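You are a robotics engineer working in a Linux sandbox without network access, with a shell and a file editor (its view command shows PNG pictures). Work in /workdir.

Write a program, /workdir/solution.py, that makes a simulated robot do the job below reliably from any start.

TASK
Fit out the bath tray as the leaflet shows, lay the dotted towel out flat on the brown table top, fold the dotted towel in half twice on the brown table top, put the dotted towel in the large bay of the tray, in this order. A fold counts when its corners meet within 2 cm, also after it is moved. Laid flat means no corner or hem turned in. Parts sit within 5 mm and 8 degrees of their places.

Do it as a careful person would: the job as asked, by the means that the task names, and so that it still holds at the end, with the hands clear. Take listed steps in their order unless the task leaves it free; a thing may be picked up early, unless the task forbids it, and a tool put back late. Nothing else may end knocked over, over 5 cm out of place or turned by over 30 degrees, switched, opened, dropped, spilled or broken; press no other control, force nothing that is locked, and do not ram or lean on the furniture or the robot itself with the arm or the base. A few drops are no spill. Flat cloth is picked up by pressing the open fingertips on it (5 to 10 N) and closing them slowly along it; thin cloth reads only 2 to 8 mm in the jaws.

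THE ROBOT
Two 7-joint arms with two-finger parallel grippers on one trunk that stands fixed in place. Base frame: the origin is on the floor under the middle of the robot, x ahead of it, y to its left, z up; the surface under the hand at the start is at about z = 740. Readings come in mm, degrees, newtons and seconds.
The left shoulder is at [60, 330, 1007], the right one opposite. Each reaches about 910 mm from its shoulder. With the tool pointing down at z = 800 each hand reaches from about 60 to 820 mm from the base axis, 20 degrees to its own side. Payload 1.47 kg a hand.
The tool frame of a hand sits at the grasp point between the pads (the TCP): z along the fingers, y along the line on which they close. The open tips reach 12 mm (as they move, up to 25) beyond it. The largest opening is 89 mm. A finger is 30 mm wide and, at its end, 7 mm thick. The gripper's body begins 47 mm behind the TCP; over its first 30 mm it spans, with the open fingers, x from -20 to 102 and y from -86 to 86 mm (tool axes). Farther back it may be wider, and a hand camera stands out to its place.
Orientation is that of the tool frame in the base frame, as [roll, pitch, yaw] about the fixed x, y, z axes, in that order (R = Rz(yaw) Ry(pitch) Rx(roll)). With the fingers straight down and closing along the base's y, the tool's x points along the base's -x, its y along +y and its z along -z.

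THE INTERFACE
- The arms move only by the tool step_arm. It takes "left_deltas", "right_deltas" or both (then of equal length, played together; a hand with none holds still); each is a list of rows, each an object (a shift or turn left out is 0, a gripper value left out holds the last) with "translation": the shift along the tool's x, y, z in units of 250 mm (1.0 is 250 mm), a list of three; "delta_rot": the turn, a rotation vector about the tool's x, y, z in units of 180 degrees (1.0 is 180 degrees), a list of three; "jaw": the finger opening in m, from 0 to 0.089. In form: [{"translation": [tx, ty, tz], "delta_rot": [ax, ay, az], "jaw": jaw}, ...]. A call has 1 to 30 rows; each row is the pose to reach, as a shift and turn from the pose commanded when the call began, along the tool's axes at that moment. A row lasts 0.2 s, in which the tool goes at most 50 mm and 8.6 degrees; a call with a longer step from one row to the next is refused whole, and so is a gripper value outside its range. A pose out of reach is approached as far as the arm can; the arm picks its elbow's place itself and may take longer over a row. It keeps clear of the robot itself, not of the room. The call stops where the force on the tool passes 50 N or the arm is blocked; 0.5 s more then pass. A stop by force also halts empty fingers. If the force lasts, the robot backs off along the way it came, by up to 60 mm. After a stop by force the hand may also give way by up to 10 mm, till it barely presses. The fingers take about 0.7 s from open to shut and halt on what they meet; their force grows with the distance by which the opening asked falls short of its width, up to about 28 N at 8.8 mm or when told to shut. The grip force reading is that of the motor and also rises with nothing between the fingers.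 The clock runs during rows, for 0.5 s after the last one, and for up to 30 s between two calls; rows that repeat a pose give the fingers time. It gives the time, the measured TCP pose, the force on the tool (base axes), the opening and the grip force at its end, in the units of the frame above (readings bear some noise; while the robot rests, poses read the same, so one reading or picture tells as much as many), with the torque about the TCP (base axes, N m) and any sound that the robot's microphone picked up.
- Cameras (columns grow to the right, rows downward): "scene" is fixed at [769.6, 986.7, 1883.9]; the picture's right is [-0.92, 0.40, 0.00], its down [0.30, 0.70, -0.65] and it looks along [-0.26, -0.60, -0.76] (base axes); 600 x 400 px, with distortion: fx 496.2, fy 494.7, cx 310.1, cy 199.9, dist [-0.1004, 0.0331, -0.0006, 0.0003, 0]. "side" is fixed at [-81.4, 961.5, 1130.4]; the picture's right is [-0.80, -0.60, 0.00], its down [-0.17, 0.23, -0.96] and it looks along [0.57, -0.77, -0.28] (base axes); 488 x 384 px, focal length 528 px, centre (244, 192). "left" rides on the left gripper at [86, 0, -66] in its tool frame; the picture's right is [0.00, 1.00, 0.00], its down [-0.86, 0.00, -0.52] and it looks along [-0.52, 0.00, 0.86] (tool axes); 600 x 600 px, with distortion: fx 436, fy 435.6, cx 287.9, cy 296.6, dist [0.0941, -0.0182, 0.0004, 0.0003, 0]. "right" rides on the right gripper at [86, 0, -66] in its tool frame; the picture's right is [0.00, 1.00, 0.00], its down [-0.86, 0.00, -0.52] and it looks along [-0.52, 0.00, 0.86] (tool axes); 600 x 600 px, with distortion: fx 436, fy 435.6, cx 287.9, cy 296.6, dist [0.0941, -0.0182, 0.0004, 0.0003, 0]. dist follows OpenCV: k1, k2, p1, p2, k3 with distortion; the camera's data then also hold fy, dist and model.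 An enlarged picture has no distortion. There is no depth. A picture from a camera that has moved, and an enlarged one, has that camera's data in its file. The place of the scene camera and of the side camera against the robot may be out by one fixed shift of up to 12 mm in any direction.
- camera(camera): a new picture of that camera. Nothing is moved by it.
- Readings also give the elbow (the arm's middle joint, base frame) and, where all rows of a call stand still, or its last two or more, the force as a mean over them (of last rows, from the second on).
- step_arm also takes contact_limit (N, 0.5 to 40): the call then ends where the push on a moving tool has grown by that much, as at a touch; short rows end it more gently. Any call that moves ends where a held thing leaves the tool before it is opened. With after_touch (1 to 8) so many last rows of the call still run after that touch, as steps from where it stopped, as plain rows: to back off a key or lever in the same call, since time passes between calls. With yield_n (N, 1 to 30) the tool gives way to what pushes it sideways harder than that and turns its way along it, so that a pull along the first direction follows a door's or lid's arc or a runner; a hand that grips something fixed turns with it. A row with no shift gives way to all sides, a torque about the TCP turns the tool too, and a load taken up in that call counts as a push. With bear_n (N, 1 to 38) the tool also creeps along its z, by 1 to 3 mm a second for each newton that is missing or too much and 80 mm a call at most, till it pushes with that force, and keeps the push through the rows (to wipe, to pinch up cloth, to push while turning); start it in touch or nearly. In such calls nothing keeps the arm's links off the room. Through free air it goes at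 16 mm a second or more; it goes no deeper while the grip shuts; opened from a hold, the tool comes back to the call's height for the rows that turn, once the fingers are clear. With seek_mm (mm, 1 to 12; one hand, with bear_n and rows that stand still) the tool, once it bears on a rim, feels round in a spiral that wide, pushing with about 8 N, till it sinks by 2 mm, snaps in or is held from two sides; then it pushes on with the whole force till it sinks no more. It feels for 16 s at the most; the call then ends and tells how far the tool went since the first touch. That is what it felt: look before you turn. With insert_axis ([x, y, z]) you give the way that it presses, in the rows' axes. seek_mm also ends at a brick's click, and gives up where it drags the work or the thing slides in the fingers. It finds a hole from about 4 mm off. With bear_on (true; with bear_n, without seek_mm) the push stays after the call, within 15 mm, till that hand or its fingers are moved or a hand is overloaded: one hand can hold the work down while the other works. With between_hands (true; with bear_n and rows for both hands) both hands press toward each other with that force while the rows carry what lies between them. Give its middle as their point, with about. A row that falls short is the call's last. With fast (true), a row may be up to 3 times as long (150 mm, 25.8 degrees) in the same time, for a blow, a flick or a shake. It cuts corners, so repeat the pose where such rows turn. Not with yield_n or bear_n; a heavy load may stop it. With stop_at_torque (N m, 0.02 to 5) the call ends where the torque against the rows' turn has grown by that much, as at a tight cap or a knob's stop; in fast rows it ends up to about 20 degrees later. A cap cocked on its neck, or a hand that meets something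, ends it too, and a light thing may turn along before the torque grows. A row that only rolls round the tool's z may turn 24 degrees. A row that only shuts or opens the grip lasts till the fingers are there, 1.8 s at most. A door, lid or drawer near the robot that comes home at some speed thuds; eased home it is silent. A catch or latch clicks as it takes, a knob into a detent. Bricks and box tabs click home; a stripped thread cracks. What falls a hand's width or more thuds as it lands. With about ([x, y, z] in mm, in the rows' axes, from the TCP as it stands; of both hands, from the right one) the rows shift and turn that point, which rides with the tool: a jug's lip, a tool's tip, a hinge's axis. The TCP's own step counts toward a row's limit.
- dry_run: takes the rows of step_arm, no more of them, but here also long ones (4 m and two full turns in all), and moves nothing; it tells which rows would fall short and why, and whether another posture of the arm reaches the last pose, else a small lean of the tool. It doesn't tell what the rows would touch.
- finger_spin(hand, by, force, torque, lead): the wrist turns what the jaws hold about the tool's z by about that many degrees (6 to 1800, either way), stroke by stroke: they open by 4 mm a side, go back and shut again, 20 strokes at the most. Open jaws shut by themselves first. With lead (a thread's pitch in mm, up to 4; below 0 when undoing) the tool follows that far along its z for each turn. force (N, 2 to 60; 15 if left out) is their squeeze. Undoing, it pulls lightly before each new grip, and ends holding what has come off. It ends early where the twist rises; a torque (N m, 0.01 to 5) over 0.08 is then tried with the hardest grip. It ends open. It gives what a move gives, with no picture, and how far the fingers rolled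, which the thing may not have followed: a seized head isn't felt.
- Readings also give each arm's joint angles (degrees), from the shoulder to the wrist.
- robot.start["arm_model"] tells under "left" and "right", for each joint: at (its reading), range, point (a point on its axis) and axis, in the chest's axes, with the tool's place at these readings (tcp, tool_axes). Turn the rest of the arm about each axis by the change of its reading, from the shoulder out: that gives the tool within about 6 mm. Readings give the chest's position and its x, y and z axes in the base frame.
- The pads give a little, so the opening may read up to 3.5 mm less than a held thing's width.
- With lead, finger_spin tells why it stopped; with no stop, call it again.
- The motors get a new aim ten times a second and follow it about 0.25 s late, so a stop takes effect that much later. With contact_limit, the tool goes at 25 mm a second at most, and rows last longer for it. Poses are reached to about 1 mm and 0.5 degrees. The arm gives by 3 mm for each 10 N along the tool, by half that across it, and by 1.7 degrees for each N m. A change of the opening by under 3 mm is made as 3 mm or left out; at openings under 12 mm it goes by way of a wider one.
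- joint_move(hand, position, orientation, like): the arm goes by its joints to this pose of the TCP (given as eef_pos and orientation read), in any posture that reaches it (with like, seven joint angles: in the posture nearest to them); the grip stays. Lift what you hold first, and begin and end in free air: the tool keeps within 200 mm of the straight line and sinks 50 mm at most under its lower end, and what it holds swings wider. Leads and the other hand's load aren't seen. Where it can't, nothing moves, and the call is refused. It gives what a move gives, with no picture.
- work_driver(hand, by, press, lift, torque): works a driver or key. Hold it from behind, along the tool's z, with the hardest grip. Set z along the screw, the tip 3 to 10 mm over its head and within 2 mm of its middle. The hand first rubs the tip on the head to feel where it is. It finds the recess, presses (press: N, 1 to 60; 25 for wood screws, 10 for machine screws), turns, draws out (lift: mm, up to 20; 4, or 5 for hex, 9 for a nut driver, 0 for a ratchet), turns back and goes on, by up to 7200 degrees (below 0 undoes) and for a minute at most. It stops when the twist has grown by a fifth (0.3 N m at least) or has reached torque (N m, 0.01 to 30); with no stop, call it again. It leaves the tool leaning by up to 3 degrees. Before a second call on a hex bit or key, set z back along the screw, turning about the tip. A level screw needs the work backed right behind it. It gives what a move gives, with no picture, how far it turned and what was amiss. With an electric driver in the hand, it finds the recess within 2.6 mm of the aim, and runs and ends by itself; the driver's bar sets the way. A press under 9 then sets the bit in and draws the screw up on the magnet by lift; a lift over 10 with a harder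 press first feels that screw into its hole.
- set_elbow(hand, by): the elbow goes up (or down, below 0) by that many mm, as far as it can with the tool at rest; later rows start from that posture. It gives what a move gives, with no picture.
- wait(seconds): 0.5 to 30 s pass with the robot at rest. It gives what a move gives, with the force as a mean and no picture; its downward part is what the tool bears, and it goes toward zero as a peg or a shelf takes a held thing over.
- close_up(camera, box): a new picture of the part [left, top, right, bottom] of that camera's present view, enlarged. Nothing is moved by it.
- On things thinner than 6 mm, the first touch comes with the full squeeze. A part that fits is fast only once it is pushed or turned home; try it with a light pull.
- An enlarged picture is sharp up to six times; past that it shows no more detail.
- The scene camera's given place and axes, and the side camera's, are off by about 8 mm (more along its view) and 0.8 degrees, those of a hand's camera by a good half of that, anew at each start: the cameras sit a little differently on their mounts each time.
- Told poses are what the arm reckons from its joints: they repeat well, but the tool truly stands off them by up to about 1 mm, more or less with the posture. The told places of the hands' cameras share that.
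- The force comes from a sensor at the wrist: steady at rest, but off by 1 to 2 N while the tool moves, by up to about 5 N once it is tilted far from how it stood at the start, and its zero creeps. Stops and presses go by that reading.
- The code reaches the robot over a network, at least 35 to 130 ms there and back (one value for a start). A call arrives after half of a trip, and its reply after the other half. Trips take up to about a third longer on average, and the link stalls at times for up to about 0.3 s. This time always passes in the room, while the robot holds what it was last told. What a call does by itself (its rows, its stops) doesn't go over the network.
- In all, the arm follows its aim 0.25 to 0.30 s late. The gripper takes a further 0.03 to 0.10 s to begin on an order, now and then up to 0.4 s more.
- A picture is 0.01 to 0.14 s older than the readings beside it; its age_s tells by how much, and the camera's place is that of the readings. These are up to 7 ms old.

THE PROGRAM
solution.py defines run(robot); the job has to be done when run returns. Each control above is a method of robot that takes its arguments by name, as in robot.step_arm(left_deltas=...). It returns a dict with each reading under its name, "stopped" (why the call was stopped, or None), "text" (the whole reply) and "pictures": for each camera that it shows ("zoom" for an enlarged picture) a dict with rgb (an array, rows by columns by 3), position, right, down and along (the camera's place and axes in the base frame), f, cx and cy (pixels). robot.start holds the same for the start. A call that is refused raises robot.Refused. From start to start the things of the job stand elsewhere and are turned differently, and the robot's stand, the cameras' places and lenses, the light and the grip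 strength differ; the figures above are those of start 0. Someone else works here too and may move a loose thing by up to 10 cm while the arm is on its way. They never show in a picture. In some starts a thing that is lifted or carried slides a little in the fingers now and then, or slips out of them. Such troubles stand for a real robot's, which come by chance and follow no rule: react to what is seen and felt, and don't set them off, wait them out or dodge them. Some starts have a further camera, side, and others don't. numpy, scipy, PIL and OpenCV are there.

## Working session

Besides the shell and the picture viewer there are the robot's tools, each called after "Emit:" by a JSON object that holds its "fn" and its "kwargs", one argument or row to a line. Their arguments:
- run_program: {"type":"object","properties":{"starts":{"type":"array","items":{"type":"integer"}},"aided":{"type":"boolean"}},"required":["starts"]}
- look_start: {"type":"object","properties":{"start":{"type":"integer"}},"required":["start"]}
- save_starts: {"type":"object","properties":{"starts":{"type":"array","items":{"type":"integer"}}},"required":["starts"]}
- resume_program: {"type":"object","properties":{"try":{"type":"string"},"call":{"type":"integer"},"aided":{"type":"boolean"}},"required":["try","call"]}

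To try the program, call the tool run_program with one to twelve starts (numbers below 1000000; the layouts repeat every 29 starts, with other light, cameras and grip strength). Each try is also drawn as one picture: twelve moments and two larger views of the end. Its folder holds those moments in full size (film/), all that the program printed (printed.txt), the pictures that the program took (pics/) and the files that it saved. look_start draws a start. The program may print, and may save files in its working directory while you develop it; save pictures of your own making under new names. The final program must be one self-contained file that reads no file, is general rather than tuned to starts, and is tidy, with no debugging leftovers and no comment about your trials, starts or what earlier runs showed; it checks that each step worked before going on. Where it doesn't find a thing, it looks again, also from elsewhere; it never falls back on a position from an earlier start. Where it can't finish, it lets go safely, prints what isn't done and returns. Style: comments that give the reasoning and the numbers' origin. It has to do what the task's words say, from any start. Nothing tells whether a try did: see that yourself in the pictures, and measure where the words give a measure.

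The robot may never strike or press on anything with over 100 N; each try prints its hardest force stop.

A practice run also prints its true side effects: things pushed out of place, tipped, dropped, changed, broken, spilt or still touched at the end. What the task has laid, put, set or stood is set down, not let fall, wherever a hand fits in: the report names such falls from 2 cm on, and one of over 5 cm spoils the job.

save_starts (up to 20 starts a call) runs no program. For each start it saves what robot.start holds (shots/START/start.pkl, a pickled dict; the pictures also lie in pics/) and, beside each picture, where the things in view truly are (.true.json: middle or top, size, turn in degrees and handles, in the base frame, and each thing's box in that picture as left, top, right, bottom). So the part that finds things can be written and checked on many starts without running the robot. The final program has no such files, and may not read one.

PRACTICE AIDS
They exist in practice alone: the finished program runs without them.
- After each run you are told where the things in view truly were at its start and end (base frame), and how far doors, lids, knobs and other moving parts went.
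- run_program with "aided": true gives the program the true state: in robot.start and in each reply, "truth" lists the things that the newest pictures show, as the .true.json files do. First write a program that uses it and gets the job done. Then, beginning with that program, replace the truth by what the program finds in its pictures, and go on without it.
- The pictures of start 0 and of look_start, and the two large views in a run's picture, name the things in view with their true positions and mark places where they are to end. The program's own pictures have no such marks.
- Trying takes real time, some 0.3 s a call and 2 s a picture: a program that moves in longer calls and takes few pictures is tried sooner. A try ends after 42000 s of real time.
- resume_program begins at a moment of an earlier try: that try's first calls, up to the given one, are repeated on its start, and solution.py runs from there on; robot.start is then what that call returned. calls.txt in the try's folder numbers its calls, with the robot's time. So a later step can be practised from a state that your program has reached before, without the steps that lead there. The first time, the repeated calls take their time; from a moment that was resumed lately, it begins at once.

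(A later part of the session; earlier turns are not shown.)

```bash
cd /workdir && cat src/f_parts.py
```

```text
# ---------------------------------------------------------------------------------------------
# Fitting out the tray
# ---------------------------------------------------------------------------------------------

# The leaflet's steps in its order: the part, what it goes into, where its middle then is in
# that thing's axes, and how deep it goes in.
LEAFLET_STEPS = ((STAND, TRAY, (47.1, 108, 10), 36),
                 (GREEN, STAND, (-HOLE_PITCH, 0, 20), 50),
                 (PLAIN, STAND, (0, 0, 20), 50),
                 (ORANGE, STAND, (HOLE_PITCH, 0, 20), 50),
                 (DISH, TRAY, (-78.4, 108, 10), 36),
                 (SOAP, DISH, (0, 0, 30), 8))

# How far below a part's top the fingertips go. It leaves some 22 mm of pad for a part that
# slides; the price is that the part sinks the last 2 to 10 mm into its seat by itself.
GRIP_DEPTH = {STAND: 23, DISH: 23, SOAP: 21, GREEN: 48, PLAIN: 48, ORANGE: 48}
HELD = (1, 1, 4, 0.3, 1.5, 0.5)         # how far a part may be from where the jaws took it


def carried(hand, grasp, part, goal):
    """The pose at which a part, taken with this grasp, stands at the goal."""
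    spin = goal.axes @ part.axes.T
    place = goal.centre + spin @ (grasp[:3] - part.centre)
    return in_range(hand, pose_from(place, spin @ tool_axes(grasp), 0))


def width_in_jaws(part, pose):
    return part.shape.size[abs(tool_axes(pose)[:, 1] @ part.axes).argmax()]


def backed_off(pose, distance):
    return shifted(pose, -distance * tool_axes(pose)[:, 2])


def hover_over(grasp):
    """Above the grasp, with the open fingertips higher than any part."""
    pose = backed_off(grasp, 45)
    return lifted_to(pose, max(pose[2], TABLE + 135))


class Fitter:
    """Puts the six parts into the tray.

    Only the right hand reaches the tray and mostly only the left one the parts, so the left
    hand sets each part down where the right one can take it.
    """

    def __init__(self, cell):
        self.cell = cell

    # Planning ----------------------------------------------------------------------------------

    def awkwardness(self, hand, pose, part, points):
        """A cost for having the open hand round a part at this pose; infinite if it cannot be."""
        if not (reachable(hand, pose) and reachable(hand, shifted(hover_over(pose), 50 * UP))):
            return np.inf
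        opening = width_in_jaws(part, pose) + 14
        gap = min(clearance(pose, opening, points), clearance(hover_over(pose), OPEN, points),
                  clearance(pose, opening, self.cell.leaflet, floor=False) - 10)
        on_cloth = clearance(pose, opening, self.cell.heap) < 3
        return np.inf if gap < 2 else (3 * max(14 - gap, 0) + 25 * on_cloth
                                       + 0.08 * abs(wrist_roll(hand, pose)))

    def grasps(self, hand, part, may_lean):
        """Costs and poses for taking an upright part, cheapest first."""
        shape = part.shape
        points = self.cell.obstacles(shape)
        spins = np.arange(0, 360, 90 if shape is SOAP and may_lean else shape.period or 15)
        pitches = range(-48, 49, 12) if may_lean else [0]
        rolls = range(-24, 25, 8) if may_lean and shape.period else [0]
        offsets = (0, 24, -24) if shape is STAND else [0]
        found = []
        for spin, pitch, roll, offset in grid(spins, pitches, rolls, offsets):
            axes = part.axes @ turn(UP * spin) @ turn([roll, 0, 0]) @ tool_axes([0] * 4 + [pitch, 0])
            pad = part.world([offset, 0, shape.size[2] / 2 - GRIP_DEPTH[shape] + 6])
            if shape in (STAND, DISH) and may_lean:
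                pad[2] -= 8         # room to spare on the table, for the higher of two tilted pads
            pose = in_range(hand, pose_from(pad, axes, 0))
            width = width_in_jaws(part, pose)
            pose = backed_off(pose, tip_length(width) - 6)
            lowest = hand_parts(pose, width)[0][:, 2].min() - part.skin[:, 2].min()
            pose[2] += max(3 - lowest, 0)
            cost = self.awkwardness(hand, pose, part, points)
            if cost < np.inf and lowest > -6:
                cost += abs(pitch) + 2 * abs(roll) + abs(offset) / 2 + width - shape.size[1]
                found.append((cost, pose))
        return sorted(found, key=lambda pair: pair[0])[:12]

    def cheapest(self, hand, grasps, part, goals, points):
        """The best pair of a grasp and one of these goals, or None."""
        best = (np.inf, None)
        for (cost, grasp), goal in itertools.product(grasps, goals):
            if cost < best[0]:
                cost += self.awkwardness(hand, carried(hand, grasp, part, goal), goal, points)
                best = min(best, (cost, (grasp, goal)), key=lambda pair: pair[0])
        return best[1]

    def plan_fitting(self, part, seat, base):
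        goals = [seat.moved(0, UP * spin) for spin in range(0, 360, part.shape.period or 15)]
        points = self.cell.obstacles(part.shape, base, TRAY)
        return self.cheapest('right', self.grasps('right', part, False)[:4], part, goals, points)

    def free_places(self, shape, rest, *hands):
        """Ways to put a part on bare table within reach of these hands, roomiest first."""
        cell = self.cell
        points = np.vstack([cell.obstacles(shape), cell.heap])
        tree = cKDTree(points[:, :2])
        spots = grid(np.arange(max(cell.table_edge + 45, 300), 720, 15), np.arange(-240, 600, 15))
        for hand in hands:
            spots = spots[norm(spots - shoulder(hand)[:2]) < 670]
        room = np.minimum(tree.query(spots)[0], spots[:, 0] - cell.table_edge + 10)
        merit = np.minimum(room, 115) - 0.04 * norm(spots - cell.things[TRAY].centre[:2])
        for spot in spots[np.argsort(-merit)[:60]]:
            for yaw in sorted(range(-150, 181, 30), key=abs):
                place = Thing.on_table(shape, spot, turn(UP * yaw) @ rest)
                outline = place.skin[:, :2]
                if tree.query(outline)[0].min() > 14 and outline[:, 0].min() > cell.table_edge + 15:
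                    yield place

    def plan_hand_over(self, part, seat, base):
        points = self.cell.obstacles(part.shape)
        for hand in SIDE:
            grasps = self.grasps(hand, part, True)
            for place in self.free_places(part.shape, UPRIGHT, hand, 'right') if grasps else ():
                plan = self.cheapest(hand, grasps, part, [place], points)
                if plan and self.plan_fitting(place, seat, base):
                    return hand, *plan
        raise Trouble(f'no hand can take the {part.shape.name} where it stands')

    def tippings(self, part, pitches=(45, 55, 35)):
        """Hands and grasps that give a fallen part a quarter turn, and how it then rests.

        It is turned about the line of the jaws, so where that cannot right it at once, it is
        first stood on end. The fingers come aslant, between its present top and the next one;
        from more nearly above they can only take it elsewhere.
        """
        shape = part.shape
        points = self.cell.obstacles(shape)
        rests = [turn(quarter * axis) @ part.axes for axis, size in zip(part.axes.T, shape.size)
                 for quarter in (90, -90) if abs(axis[2]) < 0.5 and size < 70]
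        rests = ([rest for rest in rests if rest[2, 2] > 0.9]
                 or [rest for rest in rests if abs(rest[2, 0]) > 0.9])
        inset = np.maximum(shape.size / 2 - GRIP_DEPTH[shape] + 10, 0)
        for spin, pitch, rest, hand in itertools.product((0, 180), pitches, rests, SIDE):
            next_top, tipped = part.axes @ rest[2], pitch > 30
            pad = part.world((part.axes[2] + tipped * rest[2]) * inset)
            pose = in_range(hand, [*pad, angle_of(next_top) + spin, *-pitch * next_top[:2]])
            pose = backed_off(pose, tip_length(width_in_jaws(part, pose)) - 2)
            after = Thing.on_table(shape, part.centre, rest if tipped else part.axes)
            if (self.awkwardness(hand, pose, part, points) < np.inf
                    and clearance(carried(hand, pose, part, after), OPEN, CHEST) > 2):
                yield hand, pose, after.axes

    def plan_tipping(self, part):
        points = np.vstack([self.cell.obstacles(part.shape), self.cell.heap])
        for hand, grasp, rest in [*self.tippings(part), *self.tippings(part, (0, 25, -25, -45))]:
            for place in self.free_places(part.shape, rest, hand):
                if (self.cheapest(hand, [(0, grasp)], part, [place], points)
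                        and (place.is_upright or any(self.tippings(place)))):
                    return hand, grasp, place
        raise Trouble(f'no hand can stand the {part.shape.name} up where it lies')

    # Handling ----------------------------------------------------------------------------------

    def forget(self, shape, why):
        self.cell.lost[shape] = self.cell.things.pop(shape).centre
        return Trouble(why)

    def pick(self, hand, part, grasp):
        """Look once more from just above, then take the part and lift it."""
        cell, shape = self.cell, part.shape
        cell.park(OTHER[hand])
        cell.travel(hand, hover_over(grasp), OPEN)
        if not cell.recheck(cell.look(hand), shape):
            raise self.forget(shape, f'the {shape.name} is no longer where it was')
        seen = cell.things[shape]
        if norm(seen.skin - part.skin).max() > 12:
            raise Trouble(f'the {shape.name} has moved')
        grasp, width = carried(hand, grasp, part, seen), width_in_jaws(part, grasp)
        points = np.vstack([cell.obstacles(shape), cell.heap])
        spare = next((gap for gap in (30, 22) if clearance(grasp, width + gap, points) > 4), 14)
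        cell.grip(min(width + spare, OPEN), hand)
        cell.move({hand: backed_off(grasp, GRIP_DEPTH[shape] + 18)})
        if cell.glide({hand: grasp}, step=5, contact_limit=8):
            raise self.forget(shape, f'the fingers met something on their way to the {shape.name}')
        cell.recheck(cell.look(hand), shape)
        if norm(cell.things[shape].centre - seen.centre) > 8:
            raise Trouble(f'the {shape.name} has moved between the fingers')
        cell.things[shape] = seen
        cell.grip(0, hand)
        if not -5 < cell.opening(hand) - width < 9:
            raise self.forget(shape, f'the jaws did not close on the {shape.name}')
        self.note_grip(hand, cell.things.pop(shape))
        cell.move({hand: shifted(cell.pose(hand), 22 * UP)})

    def note_grip(self, hand, part):
        """The jaws centre a part between them, and square a flat-sided one to themselves."""
        axes = self.cell.axes(hand)
        if part.period:
            across = part.axes[:, abs(axes[:, 1] @ part.axes).argmax()]
            part = part.moved(0, UP * wrap(angle_of(axes[:, 1]) - angle_of(across), 180))
        centre = (part.centre - self.cell.place(hand)) @ axes
        if abs(axes[2, 1]) < 0.05:
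            centre[1] = 0
        self.cell.loads[hand] = Thing(part.shape, centre, axes.T @ part.axes)

    def lower(self, hand, put, step):
        """Lower the load toward `put` till it bears; gives how far above `put` it stopped.

        A stop acts a good row late, and each millimetre too far presses with 3 N.
        """
        heights = np.arange(0, self.cell.place(hand)[2] - put[2] - step / 2, step)[::-1]
        path = [shifted(put, height * UP) for height in heights]
        self.cell.play({hand: path}, [None] * len(path), contact_limit=5)
        return self.cell.place(hand)[2] - put[2]

    def let_go(self, hand, part):
        """Open a little, rise along the fingers, and note where the part should now be."""
        cell = self.cell
        if cell.opening(hand) < 8:
            raise Trouble(f'the {part.shape.name} slipped out')
        cell.grip(min(cell.opening(hand) + 16, OPEN), hand)
        del cell.loads[hand]
        cell.things[part.shape] = part
        pose = cell.pose(hand)
        cell.move({hand: [backed_off(pose, 45), hover_over(pose)]}, step=25)

    def set_down(self, hand, place):
        cell = self.cell
        put = carried(hand, cell.pose(hand), cell.load_at(hand, cell.pose(hand)), place)
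        cell.travel(hand, shifted(put, 22 * UP))
        self.lower(hand, shifted(put, -2 * UP), 2.5)
        self.let_go(hand, place)

    def sight_seat(self, seat, base):
        """Measure the seat and the held part in one picture, so that the camera's error cancels.

        The picture is taken from over the large bay, as the part would hide its seat. Only the
        stand can be measured in the jaws: the other parts are glossy and mirror the tray.
        """
        cell = self.cell
        holder = cell.things[base]
        put = carried('right', cell.pose('right'), cell.load_at('right', cell.pose('right')), seat)
        cell.travel('right', shifted(put, cell.things[TRAY].axes @ [-10, -65, seat.sunk + 30]))
        view, part = cell.look('right'), cell.load_at('right', cell.pose('right'))
        if part.shape is STAND:
            slid = best_of(confirm(view, part.moved(-slide * UP), 2, freedom=HELD)
                           for slide in (0, 4, 8, 12, 16))
            part = slid if is_sure(slid, 1.5) else part
        seen = confirm(view, holder, 3, cell.covers(base), STILL, 0.1)
        if not is_sure(seen):
            raise Trouble(f'the {base.name} is no longer where it was')
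        return part, seat.riding(holder, seen)

    def insert(self, seat, base):
        """Put the right hand's part into its seat, which leaves under 1 mm of play a side."""
        cell = self.cell
        part, seat = self.sight_seat(seat, base)
        put = carried('right', cell.pose('right'), part, seat)
        mouth = put[2] + seat.sunk
        tips_clear = cell.things[base].skin[:, 2].max() + tip_length(cell.opening('right')) + 1
        put = lifted_to(put, max(put[2] - 1, tips_clear))
        cell.move({'right': lifted_to(put, mouth + 18)})
        # A part that has slid in the jaws reaches the bottom early, by 12 mm at the most.
        deep_enough = min(12, mouth - put[2] - 2)
        if self.lower('right', put, 2.5) > deep_enough:
            cell.call('step_arm', right_deltas=[{}] * 3, bear_n=4, seek_mm=4)
            if self.lower('right', put, 2.5) > 12:
                raise Trouble(f'the {part.shape.name} does not go in')
        self.let_go('right', seat)

    # The steps ---------------------------------------------------------------------------------

    def seat(self, shape, base, place, depth):
        holder = self.cell.things[base]
        return Thing(shape, holder.world(place), holder.axes, depth)

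    def is_seated(self, step):
        """Judge from slanting views, in which a part that sits high or askew seems shifted."""
        cell, (shape, base) = self.cell, step[:2]
        for heading in (165, 115):
            view = cell.view_tray(heading)
            seat = cell.things[shape] = self.seat(*step)
            part = confirm(view, seat, 10, cell.covers(shape), least=0.4)
            # What it sits in has some play of its own, and may have been nudged.
            holder = confirm(view, cell.things[base], 8, cell.covers(base), least=0.2)
            seats = [seat] + [seat.riding(cell.things[base], holder)] * bool(is_sure(holder))
            if is_sure(part, 0.7) and any(norm(part.centre - each.centre) < 4.5 for each in seats):
                return True
        cell.lost[shape] = cell.things.pop(shape).centre
        return False

    def advance(self, step):
        """Do the next thing for this step's part; tells if it is now in its seat."""
        cell, (shape, base) = self.cell, step[:2]
        if shape not in cell.things:
            # It may have slipped out of the jaws right into its seat.
            if norm(cell.lost.get(shape, 0) - self.seat(*step).centre) < 99 and self.is_seated(step):
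                return True
            cell.find(shape)
        part, seat = cell.things[shape], self.seat(*step)
        plan = part.is_upright and self.plan_fitting(part, seat, base)
        if plan:
            self.pick('right', part, plan[0])
            self.insert(plan[1], base)
            return self.is_seated(step)
        hand, grasp, spot = (self.plan_hand_over(part, seat, base) if part.is_upright
                             else self.plan_tipping(part))
        self.pick(hand, part, grasp)
        self.set_down(hand, spot)
        return False

    def put_aside(self, hand):
        """Set the hand's load down on the side that is now lowest."""
        pose = self.cell.pose(hand)
        part = self.cell.load_at(hand, pose)
        top = max([*part.axes.T, *-part.axes.T], key=lambda axis: axis[2])
        rest = Rotation.align_vectors([UP], [top])[0].as_matrix() @ part.axes
        points = self.cell.obstacles()
        for place in self.free_places(part.shape, rest, hand):
            if self.cheapest(hand, [(0, pose)], part, [place], points):
                return self.set_down(hand, place)
        raise Trouble(f'there is no room to set the {part.shape.name} down')

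    def recover(self):
        """Empty the hands and lift them clear."""
        cell = self.cell
        for hand in SIDE:
            if hand in cell.loads:
                cell.grip(0, hand)
                if cell.opening(hand) > 8:
                    self.put_aside(hand)
                else:
                    cell.lost[cell.loads.pop(hand).shape] = cell.place(hand)
            if cell.place(hand)[2] < TABLE + 130:
                cell.grip(min(cell.opening(hand) + 14, OPEN), hand)
                cell.glide({hand: hover_over(cell.pose(hand))})

    def fit(self, step):
        troubled = False
        for _ in range(10):
            try:
                if troubled:
                    self.recover()
                    self.cell.view_tray()
                troubled = False
                if self.advance(step):
                    return True
            except TROUBLES as trouble:
                print(f'Trying again: {trouble}.')
                troubled = True
        with contextlib.suppress(*TROUBLES):
            self.recover()
        return False

    def fit_out(self):
        """Follow the leaflet's steps; gives the parts that could not be fitted."""
        left_out = []
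        for step in LEAFLET_STEPS:
            if step[1] in left_out or not self.fit(step):
                left_out.append(step[0])
        return left_out
```

```bash
cd /workdir && cat exp/b1.py; cat tools/dev.py; cat tools/build.sh; cat tools/vload.py; cat tools/sub.py
```

```text
_frun = Folder.run
def frun(self, *a):
    global SWING, OFFSET
    k = STARTS.index(START); SWING, OFFSET = k % 2, 22 * (k // 2 % 2); print('SWING', SWING, 'OFFSET', OFFSET); return _frun(self, *a)
Folder.run = frun
_carry = Folder.carry
def carry(self, ways, step=30):
    if step < 33: self.cell.look(list(ways)[0]); print('PEEK held', _tw())
    _carry(self, ways, step)
    if step < 40: self.cell.look(list(ways)[0]); print('PEEK laid', _tw())
Folder.carry = carry
_let_go = Folder.let_go
def let_go(self, hand, *a):
    _let_go(self, hand, *a)
    if len(a) > 1 and not self.holds: self.cell.look(hand); print('PEEK let', hand, _tw())
Folder.let_go = let_go
_true_up = Folder.true_up
def true_up(self, cloth, insets, top):
    print('  tops', [c for c in cloth.corners() if c.score > 0.8]); return _true_up(self, cloth, insets, top)
Folder.true_up = true_up
STARTS = [174, 176, 177, 183, 184, 190, 198, 200, 204, 207, 220, 224]
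LIMIT = 9600

# ---- development logging (never part of the final file)
import os as _os, sys as _sys, time as _time, pickle as _pickle, traceback as _tb
START = int(_os.getcwd().split('start')[-1].split('_')[0]) if 'start' in _os.getcwd() else 0
_log = open('log.txt', 'w', buffering=1); _D = dict(n=0, truth=None, t0=_time.time(), t=0, views=0, cell=None)
np.set_printoptions(precision=1, suppress=True, linewidth=250)
_NAMES = {'bottle stand': STAND, 'blue soap dish': DISH, 'yuzu soap': SOAP, 'small body wash bottle': GREEN, 'small conditioner bottle': PLAIN, 'small shampoo bottle': ORANGE, 'cypress bath tray': TRAY}
def _s(a):
    if isinstance(a, Thing): return f'<{a.shape.name} {_s(a.centre)} y{a.yaw:.1f} t{np.degrees(np.arccos(np.clip(a.axes[2,2],-1,1))):.1f} s{a.score:.2f}>'
    if isinstance(a, (Solid, Bottle)): return a.name
    if isinstance(a, Tip): return f'<{"pt" if a.hems is None else "C" + "-+"[int(np.linalg.det(a.hems) > 0)]} {a.place[0]:.0f},{a.place[1]:.0f} a{angle_of(a.inward):.0f} s{a.score:.2f} f{a.free:.1f}>'
    if isinstance(a, Pinch): return f'{a.hand}:[{_s(a.tip)},{a.facing:.0f}] {a.opening:.0f}'
    if isinstance(a, View): return f'view{a.number}'
    if isinstance(a, np.ndarray): return f'array{a.shape}' if a.size > 24 else _s(a.tolist())
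    if isinstance(a, (list, tuple)): return '[' + ','.join(_s(x) for x in a) + ']'
    if isinstance(a, dict): return '{' + ','.join(f'{_s(k)}:{_s(v)}' for k, v in a.items()) + '}'
    if isinstance(a, (float, np.floating)): return f'{a:.1f}'
    return str(a)[:300] if not isinstance(a, str) else a
def print(*a): _log.write(f'[{_D["n"]} {_D["t"]:.0f}s {_time.time()-_D["t0"]:.0f}r] ' + ' '.join(_s(x) for x in a) + '\n')
def true(name):
    for t in _D['truth'] or ():
        if t['name'] == name or _NAMES.get(t['name']) is name: return t
def _tr(shape):
    t = true(shape)
    return f"true{_s(t['centre'])} y{t['yaw']+90} t{t['tilt']}" if t else ''
def _wrap(owner, name, after=None, quiet=False):
    f = getattr(owner, name)
    def g(self, *a, **k):
        if not quiet: print('>', name, *a, *([k] if k else []))
        r = f(self, *a, **k)
        if after: after(self, r, *a, **k)
        return r
    setattr(owner, name, g)
def _called(self, r, control, **k):
    _D['n'] += 1; _D['t'] = r.get('time_s', _D['t']); _D['cell'] = self
    if r.get('truth'): _D['truth'] = r['truth']
    if _time.time() - _D['t0'] > globals().get('LIMIT', 1e9): raise RuntimeError('dev time limit')
    if control != 'camera':
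        hs = [h for h in SIDE if h + '_deltas' in k or k.get('hand') == h]
        print('  .', control[:5], *[f"{h[0]}{len(k.get(h+'_deltas',[]))} {_s(self.pose(h))} F{_s(self.force(h))} w{self.opening(h)} g{self.readings[h+'_finger_force']:.0f} q{[round(v) for v in self.readings[h+'_joint angles']]}".replace(', ', ',') for h in hs])
        for h in getattr(self, 'loads', ()):
            t = true(self.loads[h].shape)
            if t: print('  . load off', (np.array(t['centre']) - self.load_at(h, self.pose(h)).centre) @ self.axes(h), 'tilt', t['tilt'])
    if r.get('stopped'): print('  . stopped:', r['stopped'][:90])
    if 'seek_mm' in k: print('  seek:', r['text'][-260:].replace(chr(10), ' '))
def _looked(self, v, hand):
    v.number = _D['views']; _D['views'] += 1
    _os.makedirs('views', exist_ok=True)
    pic = dict(v.picture); pic['rgb'] = cv2.imencode('.png', pic['rgb'])[1]
    _pickle.dump(dict(pic=pic, hand=hand, pos=self.place(hand), rot=self.axes(hand), w=self.opening(hand), mount=v.camera.mount, tones=v.camera.table_tones, truth=_D['truth'], n=_D['n'],
                      things={k.name: (t.centre, t.axes) for k, t in self.things.items()}, loads={h: (t.shape.name, t.centre, t.axes) for h, t in self.loads.items()}), open(f'views/{v.number}.pkl', 'wb'))
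    print('  look', hand, v)
def save_state(cell):
    _pickle.dump(dict(cams={h: (c.mount, c.table_tones) for h, c in cell.cameras.items()}, things={k.name: (t.centre, t.axes) for k, t in cell.things.items()}, leaflet=cell.leaflet, heap=cell.heap, edge=cell.table_edge), open('state.pkl', 'wb'))
def load_state(cell, f):
    s = _pickle.load(open(f, 'rb')); by = {k.name: k for k in _NAMES.values()}
    for h, (m, t) in s['cams'].items(): cell.cameras[h].mount, cell.cameras[h].table_tones = m, t
    cell.things = {by[n]: Thing(by[n], *v) for n, v in s['things'].items()}; cell.leaflet, cell.heap, cell.table_edge = s['leaflet'], s['heap'], s['edge']
_wrap(Arms, 'call', _called, True); _wrap(Cell, 'look', _looked, True)
_wrap(Cell, 'recheck', lambda s, r, v, k: print('  recheck', r, s.things[k], _tr(k)), True)
_wrap(Cell, 'matches', lambda s, r, v, k, rests: print('  matches', k, r[:4], _tr(k)), True)
_wrap(Cell, 'examine', lambda s, r, k, p: print('  examined', k, s.things.get(k), _tr(k)))
_wrap(Cell, 'survey', lambda s, r: (save_state(s), print('surveyed', {h: c.mount for h, c in s.cameras.items()}, 'edge', s.table_edge, 'leaflet', s.leaflet[[0, 29], :2], *[f'\n      {_s(t)} {_tr(k)}' for k, t in s.things.items()])))
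for _n in ('pick', 'set_down', 'insert', 'plan_tipping', 'recover'): _wrap(Fitter, _n)
_wrap(Fitter, 'lower', lambda s, r, *a: print('  lowered to', r), True)
_wrap(Fitter, 'fit_out', lambda s, r: (save_state(s.cell), print('FITTED')), True)
_wrap(Fitter, 'is_seated', lambda s, r, step: print('SEATED' if r else 'NOT SEATED', s.seat(*step), _tr(step[0])), True)
_confirm = confirm
def confirm(view, guess, radius, covers=(), freedom=RESTING, least=0.6):
    t = _confirm(view, guess, radius, covers, freedom, least)
    if freedom is not RESTING or least in (0.1, 0.4): print('  confirm', view, t, 'shift', t.centre - guess.centre, _tr(t.shape))
    return t
def _tw():
    t = true('dotted towel'); return f"{_s(np.array(t['own_corners']).astype(int))} open {t['lies_open']} top {t.get('top_z')} " + str({k: v for k, v in t.items() if k not in ('name', 'centre', 'corners', 'own_corners', 'lies_open', 'top_z', 'box')} or '') if t else ''
_wrap(Folder, 'overview', lambda s, r, *a: print('TOP', r.plan.view, f'area {r.area / LONG / SHORT:.3f}', _tw(), 'frame', np.array([t.place for t in r.frame()]).round().astype(int), 'sides', r.sides().round().astype(int), 'blunt', [round(t.missing) for t in r.frame()], 'tips', r.tips()[:4]), True)
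_wrap(Folder, 'close_on', lambda s, r, p: print('PINCHED', {p.hand: s.cell.opening(p.hand)}))
_wrap(Folder, 'stretch', lambda s, r: print('STRETCHED', r, {h: s.cell.opening(h) for h in s.holds}), True)
_wrap(Folder, 'find_room', lambda s, r: (save_state(s.cell), print('ROOM', r, r - [s.cell.table_edge + SHORT, s.cell.things[TRAY].centre[1] + 143])), True)
for _n in ('take', 'let_go', 'recover', 'spread', 'smooth', 'iron', 'slide', 'draw_out', 'lay_open', 'fold', 'fold_again', 'unfold', 'stow', 'inspect'): _wrap(Folder, _n)
#HOOKS
_run = run
def run(robot):
    _D['truth'] = robot.start.get('truth')
    try: _run(robot)
    except Exception: print(_tb.format_exc()); _sys.stdout.write('EXC\n')
    print('END')
#!/bin/sh
# build.sh final | build.sh dev [experiment.py ...]
cd /workdir; mode=$1; shift
if [ "$mode" = final ]; then cat src/[a-z]_*.py > solution.py; else cat src/[a-z]_*.py "$@" tools/dev.py > solution.py; fi
python3 -m py_compile solution.py && wc -l solution.py
mkdir -p /tmp/imp && cd /tmp/imp && python3 -c "import runpy; runpy.run_path('/workdir/solution.py')"
import pickle,glob,time,sys,os
src=''.join(open(f).read() for f in sorted(glob.glob('/workdir/src/[a-y]_*.py')))
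open('/tmp/all_src.py','w').write(src)
exec(compile(src,'/tmp/all_src.py','exec'))
from PIL import Image
NAMES={'bottle stand':STAND,'blue soap dish':DISH,'yuzu soap':SOAP,'small body wash bottle':GREEN,'small conditioner bottle':PLAIN,'small shampoo bottle':ORANGE,'cypress bath tray':TRAY}
def true_things(truth):
    return {NAMES[t['name']]:Thing(NAMES[t['name']],t['centre'],turn(UP*(t['yaw']+90))) for t in truth if t['name'] in NAMES}
def load(d):
    S=[s for s in pickle.load(open(d+'/shots.pkl','rb')) if any(s['pic'].get('dist',[0]))]
    cams={h:Camera() for h in SIDE}; V=[]; T={}; raw={}
    for s in S:
        v=View(s['pic'],cams[s['hand']],s['pos'],s['rot'],s['w']); v.tag=s['tag']; V.append(v)
        if v.camera.table_tones is None: v.camera.table_tones=np.median(tones(v.rgb[:360]).reshape(-1,3),0)
        T.update(true_things(s['truth'])); raw.update({t['name']:t for t in s['truth']})
    return V,T,raw
def draw(view,things,scale=1):
    im=cv2.resize(view.rgb.astype(np.uint8),None,fx=scale,fy=scale,interpolation=cv2.INTER_CUBIC)
    cs,_=cv2.findContours(view.open_sight,cv2.RETR_LIST,cv2.CHAIN_APPROX_NONE)
    cv2.drawContours(im,[c*scale for c in cs],-1,(255,0,255),1)
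    for t in things:
        for p in view.project(t.world(visible_edges(view,t)[:,:3])):
            cv2.circle(im,tuple(int(round(k)) for k in (p+.5)*scale-.5),1,(255,0,0),-1)
    return im
def tile(ims,cols,f,w=None):
    if w: ims=[cv2.resize(i,(w,w*i.shape[0]//i.shape[1]),interpolation=cv2.INTER_AREA) for i in ims]
    H=max(i.shape[0] for i in ims); W=max(i.shape[1] for i in ims)
    ims=[np.pad(i,((0,H-i.shape[0]),(0,W-i.shape[1]),(0,0))) for i in ims]
    while len(ims)%cols: ims.append(ims[0]*0)
    Image.fromarray(np.vstack([np.hstack(ims[k:k+cols]) for k in range(0,len(ims),cols)])).save(f)
BY={k.name:k for k in NAMES.values()}
def view_of(d,n,cams=None):
    s=pickle.load(open(f'/workdir/runs/{d}/views/{n}.pkl','rb'))
    pic=dict(s['pic']); pic['rgb']=cv2.imdecode(pic['rgb'],1)
    if cams is None: c=Camera(); c.mount=s['mount']
    else: c=cams[s['hand']]
    c.table_tones=s['tones']
    v=View(pic,c,s['pos'],s['rot'],s['w']); v.s=s; v.number=n
    v.things={BY[k]:Thing(BY[k],*t) for k,t in s['things'].items()}
    v.true=true_things(s['truth'] or []); v.raw={t['name']:t for t in s['truth'] or []}
    v.loads={h:Thing(BY[t[0]],s['pos']+s['rot']@t[1],s['rot']@t[2]) for h,t in s['loads'].items() if h==s['hand']}
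    return v
np.set_printoptions(precision=2,suppress=True,linewidth=200)
def cell_of(run):
    """a Cell (without a robot) with the state saved by that run"""
    s=pickle.load(open(f'/workdir/runs/{run}/state.pkl','rb')); by={k.name:k for k in NAMES.values()}
    class R: start={}
    c=Cell(R()); c.things={by[n]:Thing(by[n],*v) for n,v in s['things'].items()}; c.leaflet,c.heap,c.table_edge=s['leaflet'],s['heap'],s['edge']
    for h,(m,t) in s['cams'].items(): c.cameras[h].mount,c.cameras[h].table_tones=m,t
    back,side=c.table_edge+700,c.things[TRAY].centre[1]-370
    c.walls=np.vstack([grid([back],np.arange(side,800,40),range(740,1400,40)),grid(np.arange(100,back,40),[side],range(740,1400,40))])
    return c
def sub(f,a,b,c=1):
    f='/workdir/'+f; s=open(f).read(); assert a in s,(f,a); open(f,'w').write(s.replace(a,b,c))
def between(f,a,b,new):
    f='/workdir/'+f; s=open(f).read(); i=s.index(a); j=s.index(b,i+1) if b else len(s); open(f,'w').write(s[:i]+new+s[j:])
```

```bash
cd /workdir && cat tools/mocktest.py; cat tools/cz.py; cat tools/tr.py; grep -h "PEEK" runs/036_start207/log.txt | cut -c1-200 | head -20; grep -n -B2 "PEEK laid" runs/036_start207/log.txt | cut -c1-260 | head -30
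```

```text
exec(open('/workdir/tools/mock.py').read())
import traceback
np.set_printoptions(suppress=True,linewidth=200)
for k,case in CASES.items():
    if len(sys.argv)>1 and str(k) not in sys.argv[1:]: continue
    r,c=mock_cell(*case); t0=time.time(); f=Folder(c); c.view_tray=lambda: c.look_at('right', c.things[TRAY].world([-25, 95, 35]), 210, 180); print('##',k,case[:2],f.corner,f.corner-case[:2]-[320,0],'cpu %.1f'%(time.time()-t0),end=' ')
    r.towel=(f.corner+[-160,205],0.5,r.towel[2]); f.true_up=lambda *a: False
    _p=c.play
    def play(paths,op,**k):
        if sys._getframe(1).f_code.co_name=='iron': r.ironed+=len(paths)
        return _p(paths,op,**k)
    c.play=play; _i=f.iron
    def iron(e,*a,**k):
        r.ironed=0; _i(e,*a,**k)
        if r.ironed<len(e): r.log.append(f'call - ironed {r.ironed}/{len(e)}')
    f.iron=iron
    def attempt(name,fn):
        r.log.clear()
        try: fn()
        except Exception: print('\n   FAIL',name,[x.name for x in traceback.extract_tb(sys.exc_info()[2])][2:],sys.exc_info()[1],end=''); f.holds={}; [c.glide({h:lifted_to(c.pose(h),max(900,c.place(h)[2]))}) for h in SIDE]
        seen={}; [seen.setdefault(l.split()[1],l) for l in r.log]; [print('\n   ',name,l,end='') for l in list(seen.values())[:2]]
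    for sp in (440,360,270,360):
        r.spans=[sp]; attempt(f'spread{sp}',f.spread)
    for h,i in (('left',1),('right',0)):
        F=f.overview(520).frame(); c.park('left'); attempt('draw'+h,lambda:(f.take(Pinch(h,F[i],SIDE[h])),f.draw_out(h)))
    F=f.overview(520).frame()
    for a,b in ((0,1),(2,3)): attempt(f'tug{a}{b}',lambda:f.slide({'right':F[a],'left':F[b]},{'right':[(0,-8)],'left':[(0,8)]}))
    [attempt('iron',lambda:f.iron(cs)) for cs in by_hands(F,range(4))]
    def trueup(pairs,top):
        F=f.overview(440,top).frame(); f.slide({h:Tip(F[k].bite(12),F[k].inward) for h,k in pairs},{h:[-12*F[k].inward] for h,k in pairs},top)
        for h,k in pairs: f.iron({h:F[k]},top,90)
    off=np.array(eval(os.environ.get('OFF','0,0'))); r.towel=(r.towel[0]+off,0.5,r.towel[2]); _s=f.slide; f.slide=lambda c_,s_,*a:(r.log.append(f'call slide {s_}') if sys._getframe(1).f_code.co_name!='trueup' else 0,_s(c_,s_,*a))
    attempt('fold1',lambda:r.log.append('call spread!') if f.smooth()==f.spread else 0); r.towel=(f.corner+off+[-240,205],0.5,(160,410))
    attempt('true1',lambda:trueup((('right',0),('left',1)),744))
    attempt('fold2',f.fold_again); r.towel=(f.corner+off+[-240,102.5],0.5,(160,205))
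    attempt('true2',lambda:trueup((('right',0),),748))
    attempt('stow',f.stow); r.towel=(f.centre,0.5,(205,160)); attempt('inspect',lambda:r.log.append('call unfold!') if f.inspect() else 0)
    attempt('true3',lambda:trueup((('right',1),),754)); attempt('unfold',f.unfold)
    print(' sim',round(r.t),'cpu',round(time.time()-t0))
#!/usr/bin/env python3
"""cz.py cols w R run n n .. : raw-view crops round the mean of the true corners nearest to near-right (K=l: near-left)"""
exec(open('/workdir/tools/vload.py').read())
cols,W,R=map(int,sys.argv[1:4]); ims=[]; K=os.environ.get('K','r')
for t in sys.argv[4:]:
    if 'start' in t: d=t; continue
    if t in 'lr': K=t; continue
    v=view_of(d,int(t)); c=np.array(v.raw['dotted towel']['own_corners'],float)
    k=c[np.argmin(c[:,0]+c[:,1]*(1 if K=='r' else -1))]; m=c[np.linalg.norm(c-k,axis=1)<70].mean(0)+[15,15*(1 if K=='r' else -1),0]
    p=v.project(m[None])[0]; s=R*436/np.linalg.norm(v.eye-m); z=W/(2*s)
    im=cv2.warpAffine(v.rgb.astype(np.uint8),np.array([[z,0,W/2-z*p[0]],[0,z,W/2-z*p[1]]]),(W,W),flags=cv2.INTER_CUBIC)
    for j,(q,cc) in enumerate(zip((v.project(c)-p)*z+W/2,c)):
        if abs(q).max()<2000: q=tuple(int(x) for x in q); cv2.circle(im,q,3,(255,0,0),-1); cv2.putText(im,f'{j}:{cc[2]-740:.0f}',(q[0]+4,q[1]-4),0,.45,(255,0,0),1)
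    cv2.putText(im,f'{d[9:]} v{t}',(3,16),0,.55,(0,255,0),2); ims.append(im)
tile(ims,cols,'/tmp/v/a.png')
#!/usr/bin/env python3
"""tr.py RUN... : one-line trace of the towel steps"""
import sys,re
for r in sys.argv[1:]:
    L=open(f'/workdir/runs/{r}/log.txt').read().split('\n'); out=[]; on=False
    for l in L:
        on=on or 'ROOM' in l
        if not on: continue
        if m:=re.search(r'TOP view(\d+) area (\S+)',l):
            if not (out and out[-1].startswith('v') ): out.append(f'v{m[1]}:{float(m[2]):.2f}')
        elif '> take' in l: out.append('T('+' '.join(a[0].upper()+':'+b for a,b in re.findall(r'(left|right):\[<(\S+)',l))+')')
        elif m:=re.search(r'STRETCHED (\d+)',l): out.append('='+m[1])
        elif m:=re.search(r'> (iron|slide|tug|unfold|draw_out|stow|inspect)',l): out.append(m[1])
        elif re.search(r'> fold ',l): out.append('FOLD1' if '1] 46' in l else 'FOLD2')
        elif m:=re.search(r'Trying again: (.{0,48})',l): out.append(f'!![{l.split()[0][1:]} {m[1]}]')
        elif 'Not done' in l or 'Traceback' in l: out.append(l[-60:])
    print(r[4:], L[-2].split(']')[0] if len(L)>1 else '', ' '.join(out)[:int(__import__('os').environ.get('N',1500))],'\n')
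[207 401s 675r] PEEK laid [[494,65,747],[696,-94,755],[435,194,741],[698,337,748]] open 0.57 top 773.0 
[223 435s 806r] PEEK laid [[398,-138,746],[697,-94,754],[695,245,747],[414,266,749]] open 0.95 top 758.0 
[267 533s 962r] PEEK held [[409,-134,748],[685,-98,765],[696,229,772],[418,271,748]] open 0.95 top 774.0 
[269 539s 984r] PEEK laid [[393,-136,748],[435,-117,753],[434,237,761],[428,267,748]] open 0.5 top 762.0 
[276 549s 1013r] PEEK let right [[393,-138,745],[416,-136,755],[410,262,750],[424,271,744]] open 0.51 top 758.0 
[329 657s 1224r] PEEK held [[381,-135,744],[398,-136,751],[447,203,775],[473,224,773]] open 0.46 top 791.0 
[331 662s 1253r] PEEK laid [[380,-136,743],[397,-138,751],[410,-117,774],[430,-138,755]] open 0.24 top 778.0 
[342 682s 1334r] PEEK let right [[376,-137,741],[389,-143,745],[373,-153,741],[417,-147,757]] open 0.27 top 761.0 
[392 790s 1518r] PEEK held [[357,-111,710],[366,-118,748],[365,-126,745],[377,-123,769]] open 0.23 top 798.0 
[395 800s 1569r] PEEK laid [[676,-486,747],[522,-360,747],[486,-359,747],[492,-375,760]] open 0.22 top 795.0 
[399 805s 1590r] PEEK let right [[673,-486,747],[519,-362,747],[479,-340,747],[479,-346,758]] open 0.26 top 774.0 
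422-[206 401s 674r]   . step_ l18 [697.5,335.1,771.9,180.2,0.1,0.3] F[0.2,-0.6,0.1] w2.3 g28 q[-12,47,15,83,-15,52,8] r18 [696.0,-93.4,771.2,-179.8,-0.0,0.2] F[0.2,0.3,0.8] w2.3 g26 q[15,55,8,67,-8,58,24]
423-[207 401s 675r]   look left view47
424:[207 401s 675r] PEEK laid [[494,65,747],[696,-94,755],[435,194,741],[698,337,748]] open 0.57 top 773.0 
--
449-[222 435s 805r]   . step_ l4 [696.1,243.2,771.5,314.8,0.1,0.1] F[-0.2,-0.4,0.1] w1.6 g26 q[-3,48,15,81,-14,52,150] r4 [695.8,-96.1,770.5,-315.4,-0.1,-0.1] F[0.1,0.4,0.5] w2.3 g27 q[17,55,5,67,-5,58,158]
450-[223 435s 806r]   look left view50
451:[223 435s 806r] PEEK laid [[398,-138,746],[697,-94,754],[695,245,747],[414,266,749]] open 0.95 top 758.0 
--
520-[268 539s 983r]   . step_ l27 [439.6,242.2,773.2,46.2,0.1,0.2] F[0.4,-1.3,0.4] w2.1 g25 q[-60,24,69,143,-42,35,-90] r27 [435.6,-118.4,773.1,-44.7,0.1,-0.1] F[0.4,1.0,0.1] w2.3 g27 q[-22,21,50,136,-30,34,-84]
521-[269 539s 984r]   look right view57
522:[269 539s 984r] PEEK laid [[393,-136,748],[435,-117,753],[434,237,761],[428,267,748]] open 0.5 top 762.0 
--
615-[330 662s 1252r]   . step_ l24 [521.1,-130.6,775.0,174.6,-0.0,-17.9] F[-7.3,-1.4,0.2] w2.8 g28 q[15,47,33,94,-16,33,43] r24 [419.9,-133.9,782.1,-51.3,0.8,15.3] F[7.6,2.5,2.6] w2.8 g27 q[12,7,14,146,32,22,-132]
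616-[331 662s 1253r]   look right view65
617:[331 662s 1253r] PEEK laid [[380,-136,743],[397,-138,751],[410,-117,774],[430,-138,755]] open 0.24 top 778.0 
--
709-[394 800s 1568r]   . step_ r12 [526.4,-428.1,783.1,-270.0,-0.0,0.1] F[0.6,-0.1,0.6] w4.8 g28 q[0,19,-12,127,7,35,73]
710-[395 800s 1569r]   look right view74
711:[395 800s 1569r] PEEK laid [[676,-486,747],[522,-360,747],[486,-359,747],[492,-375,760]] open 0.22 top 795.0 
```

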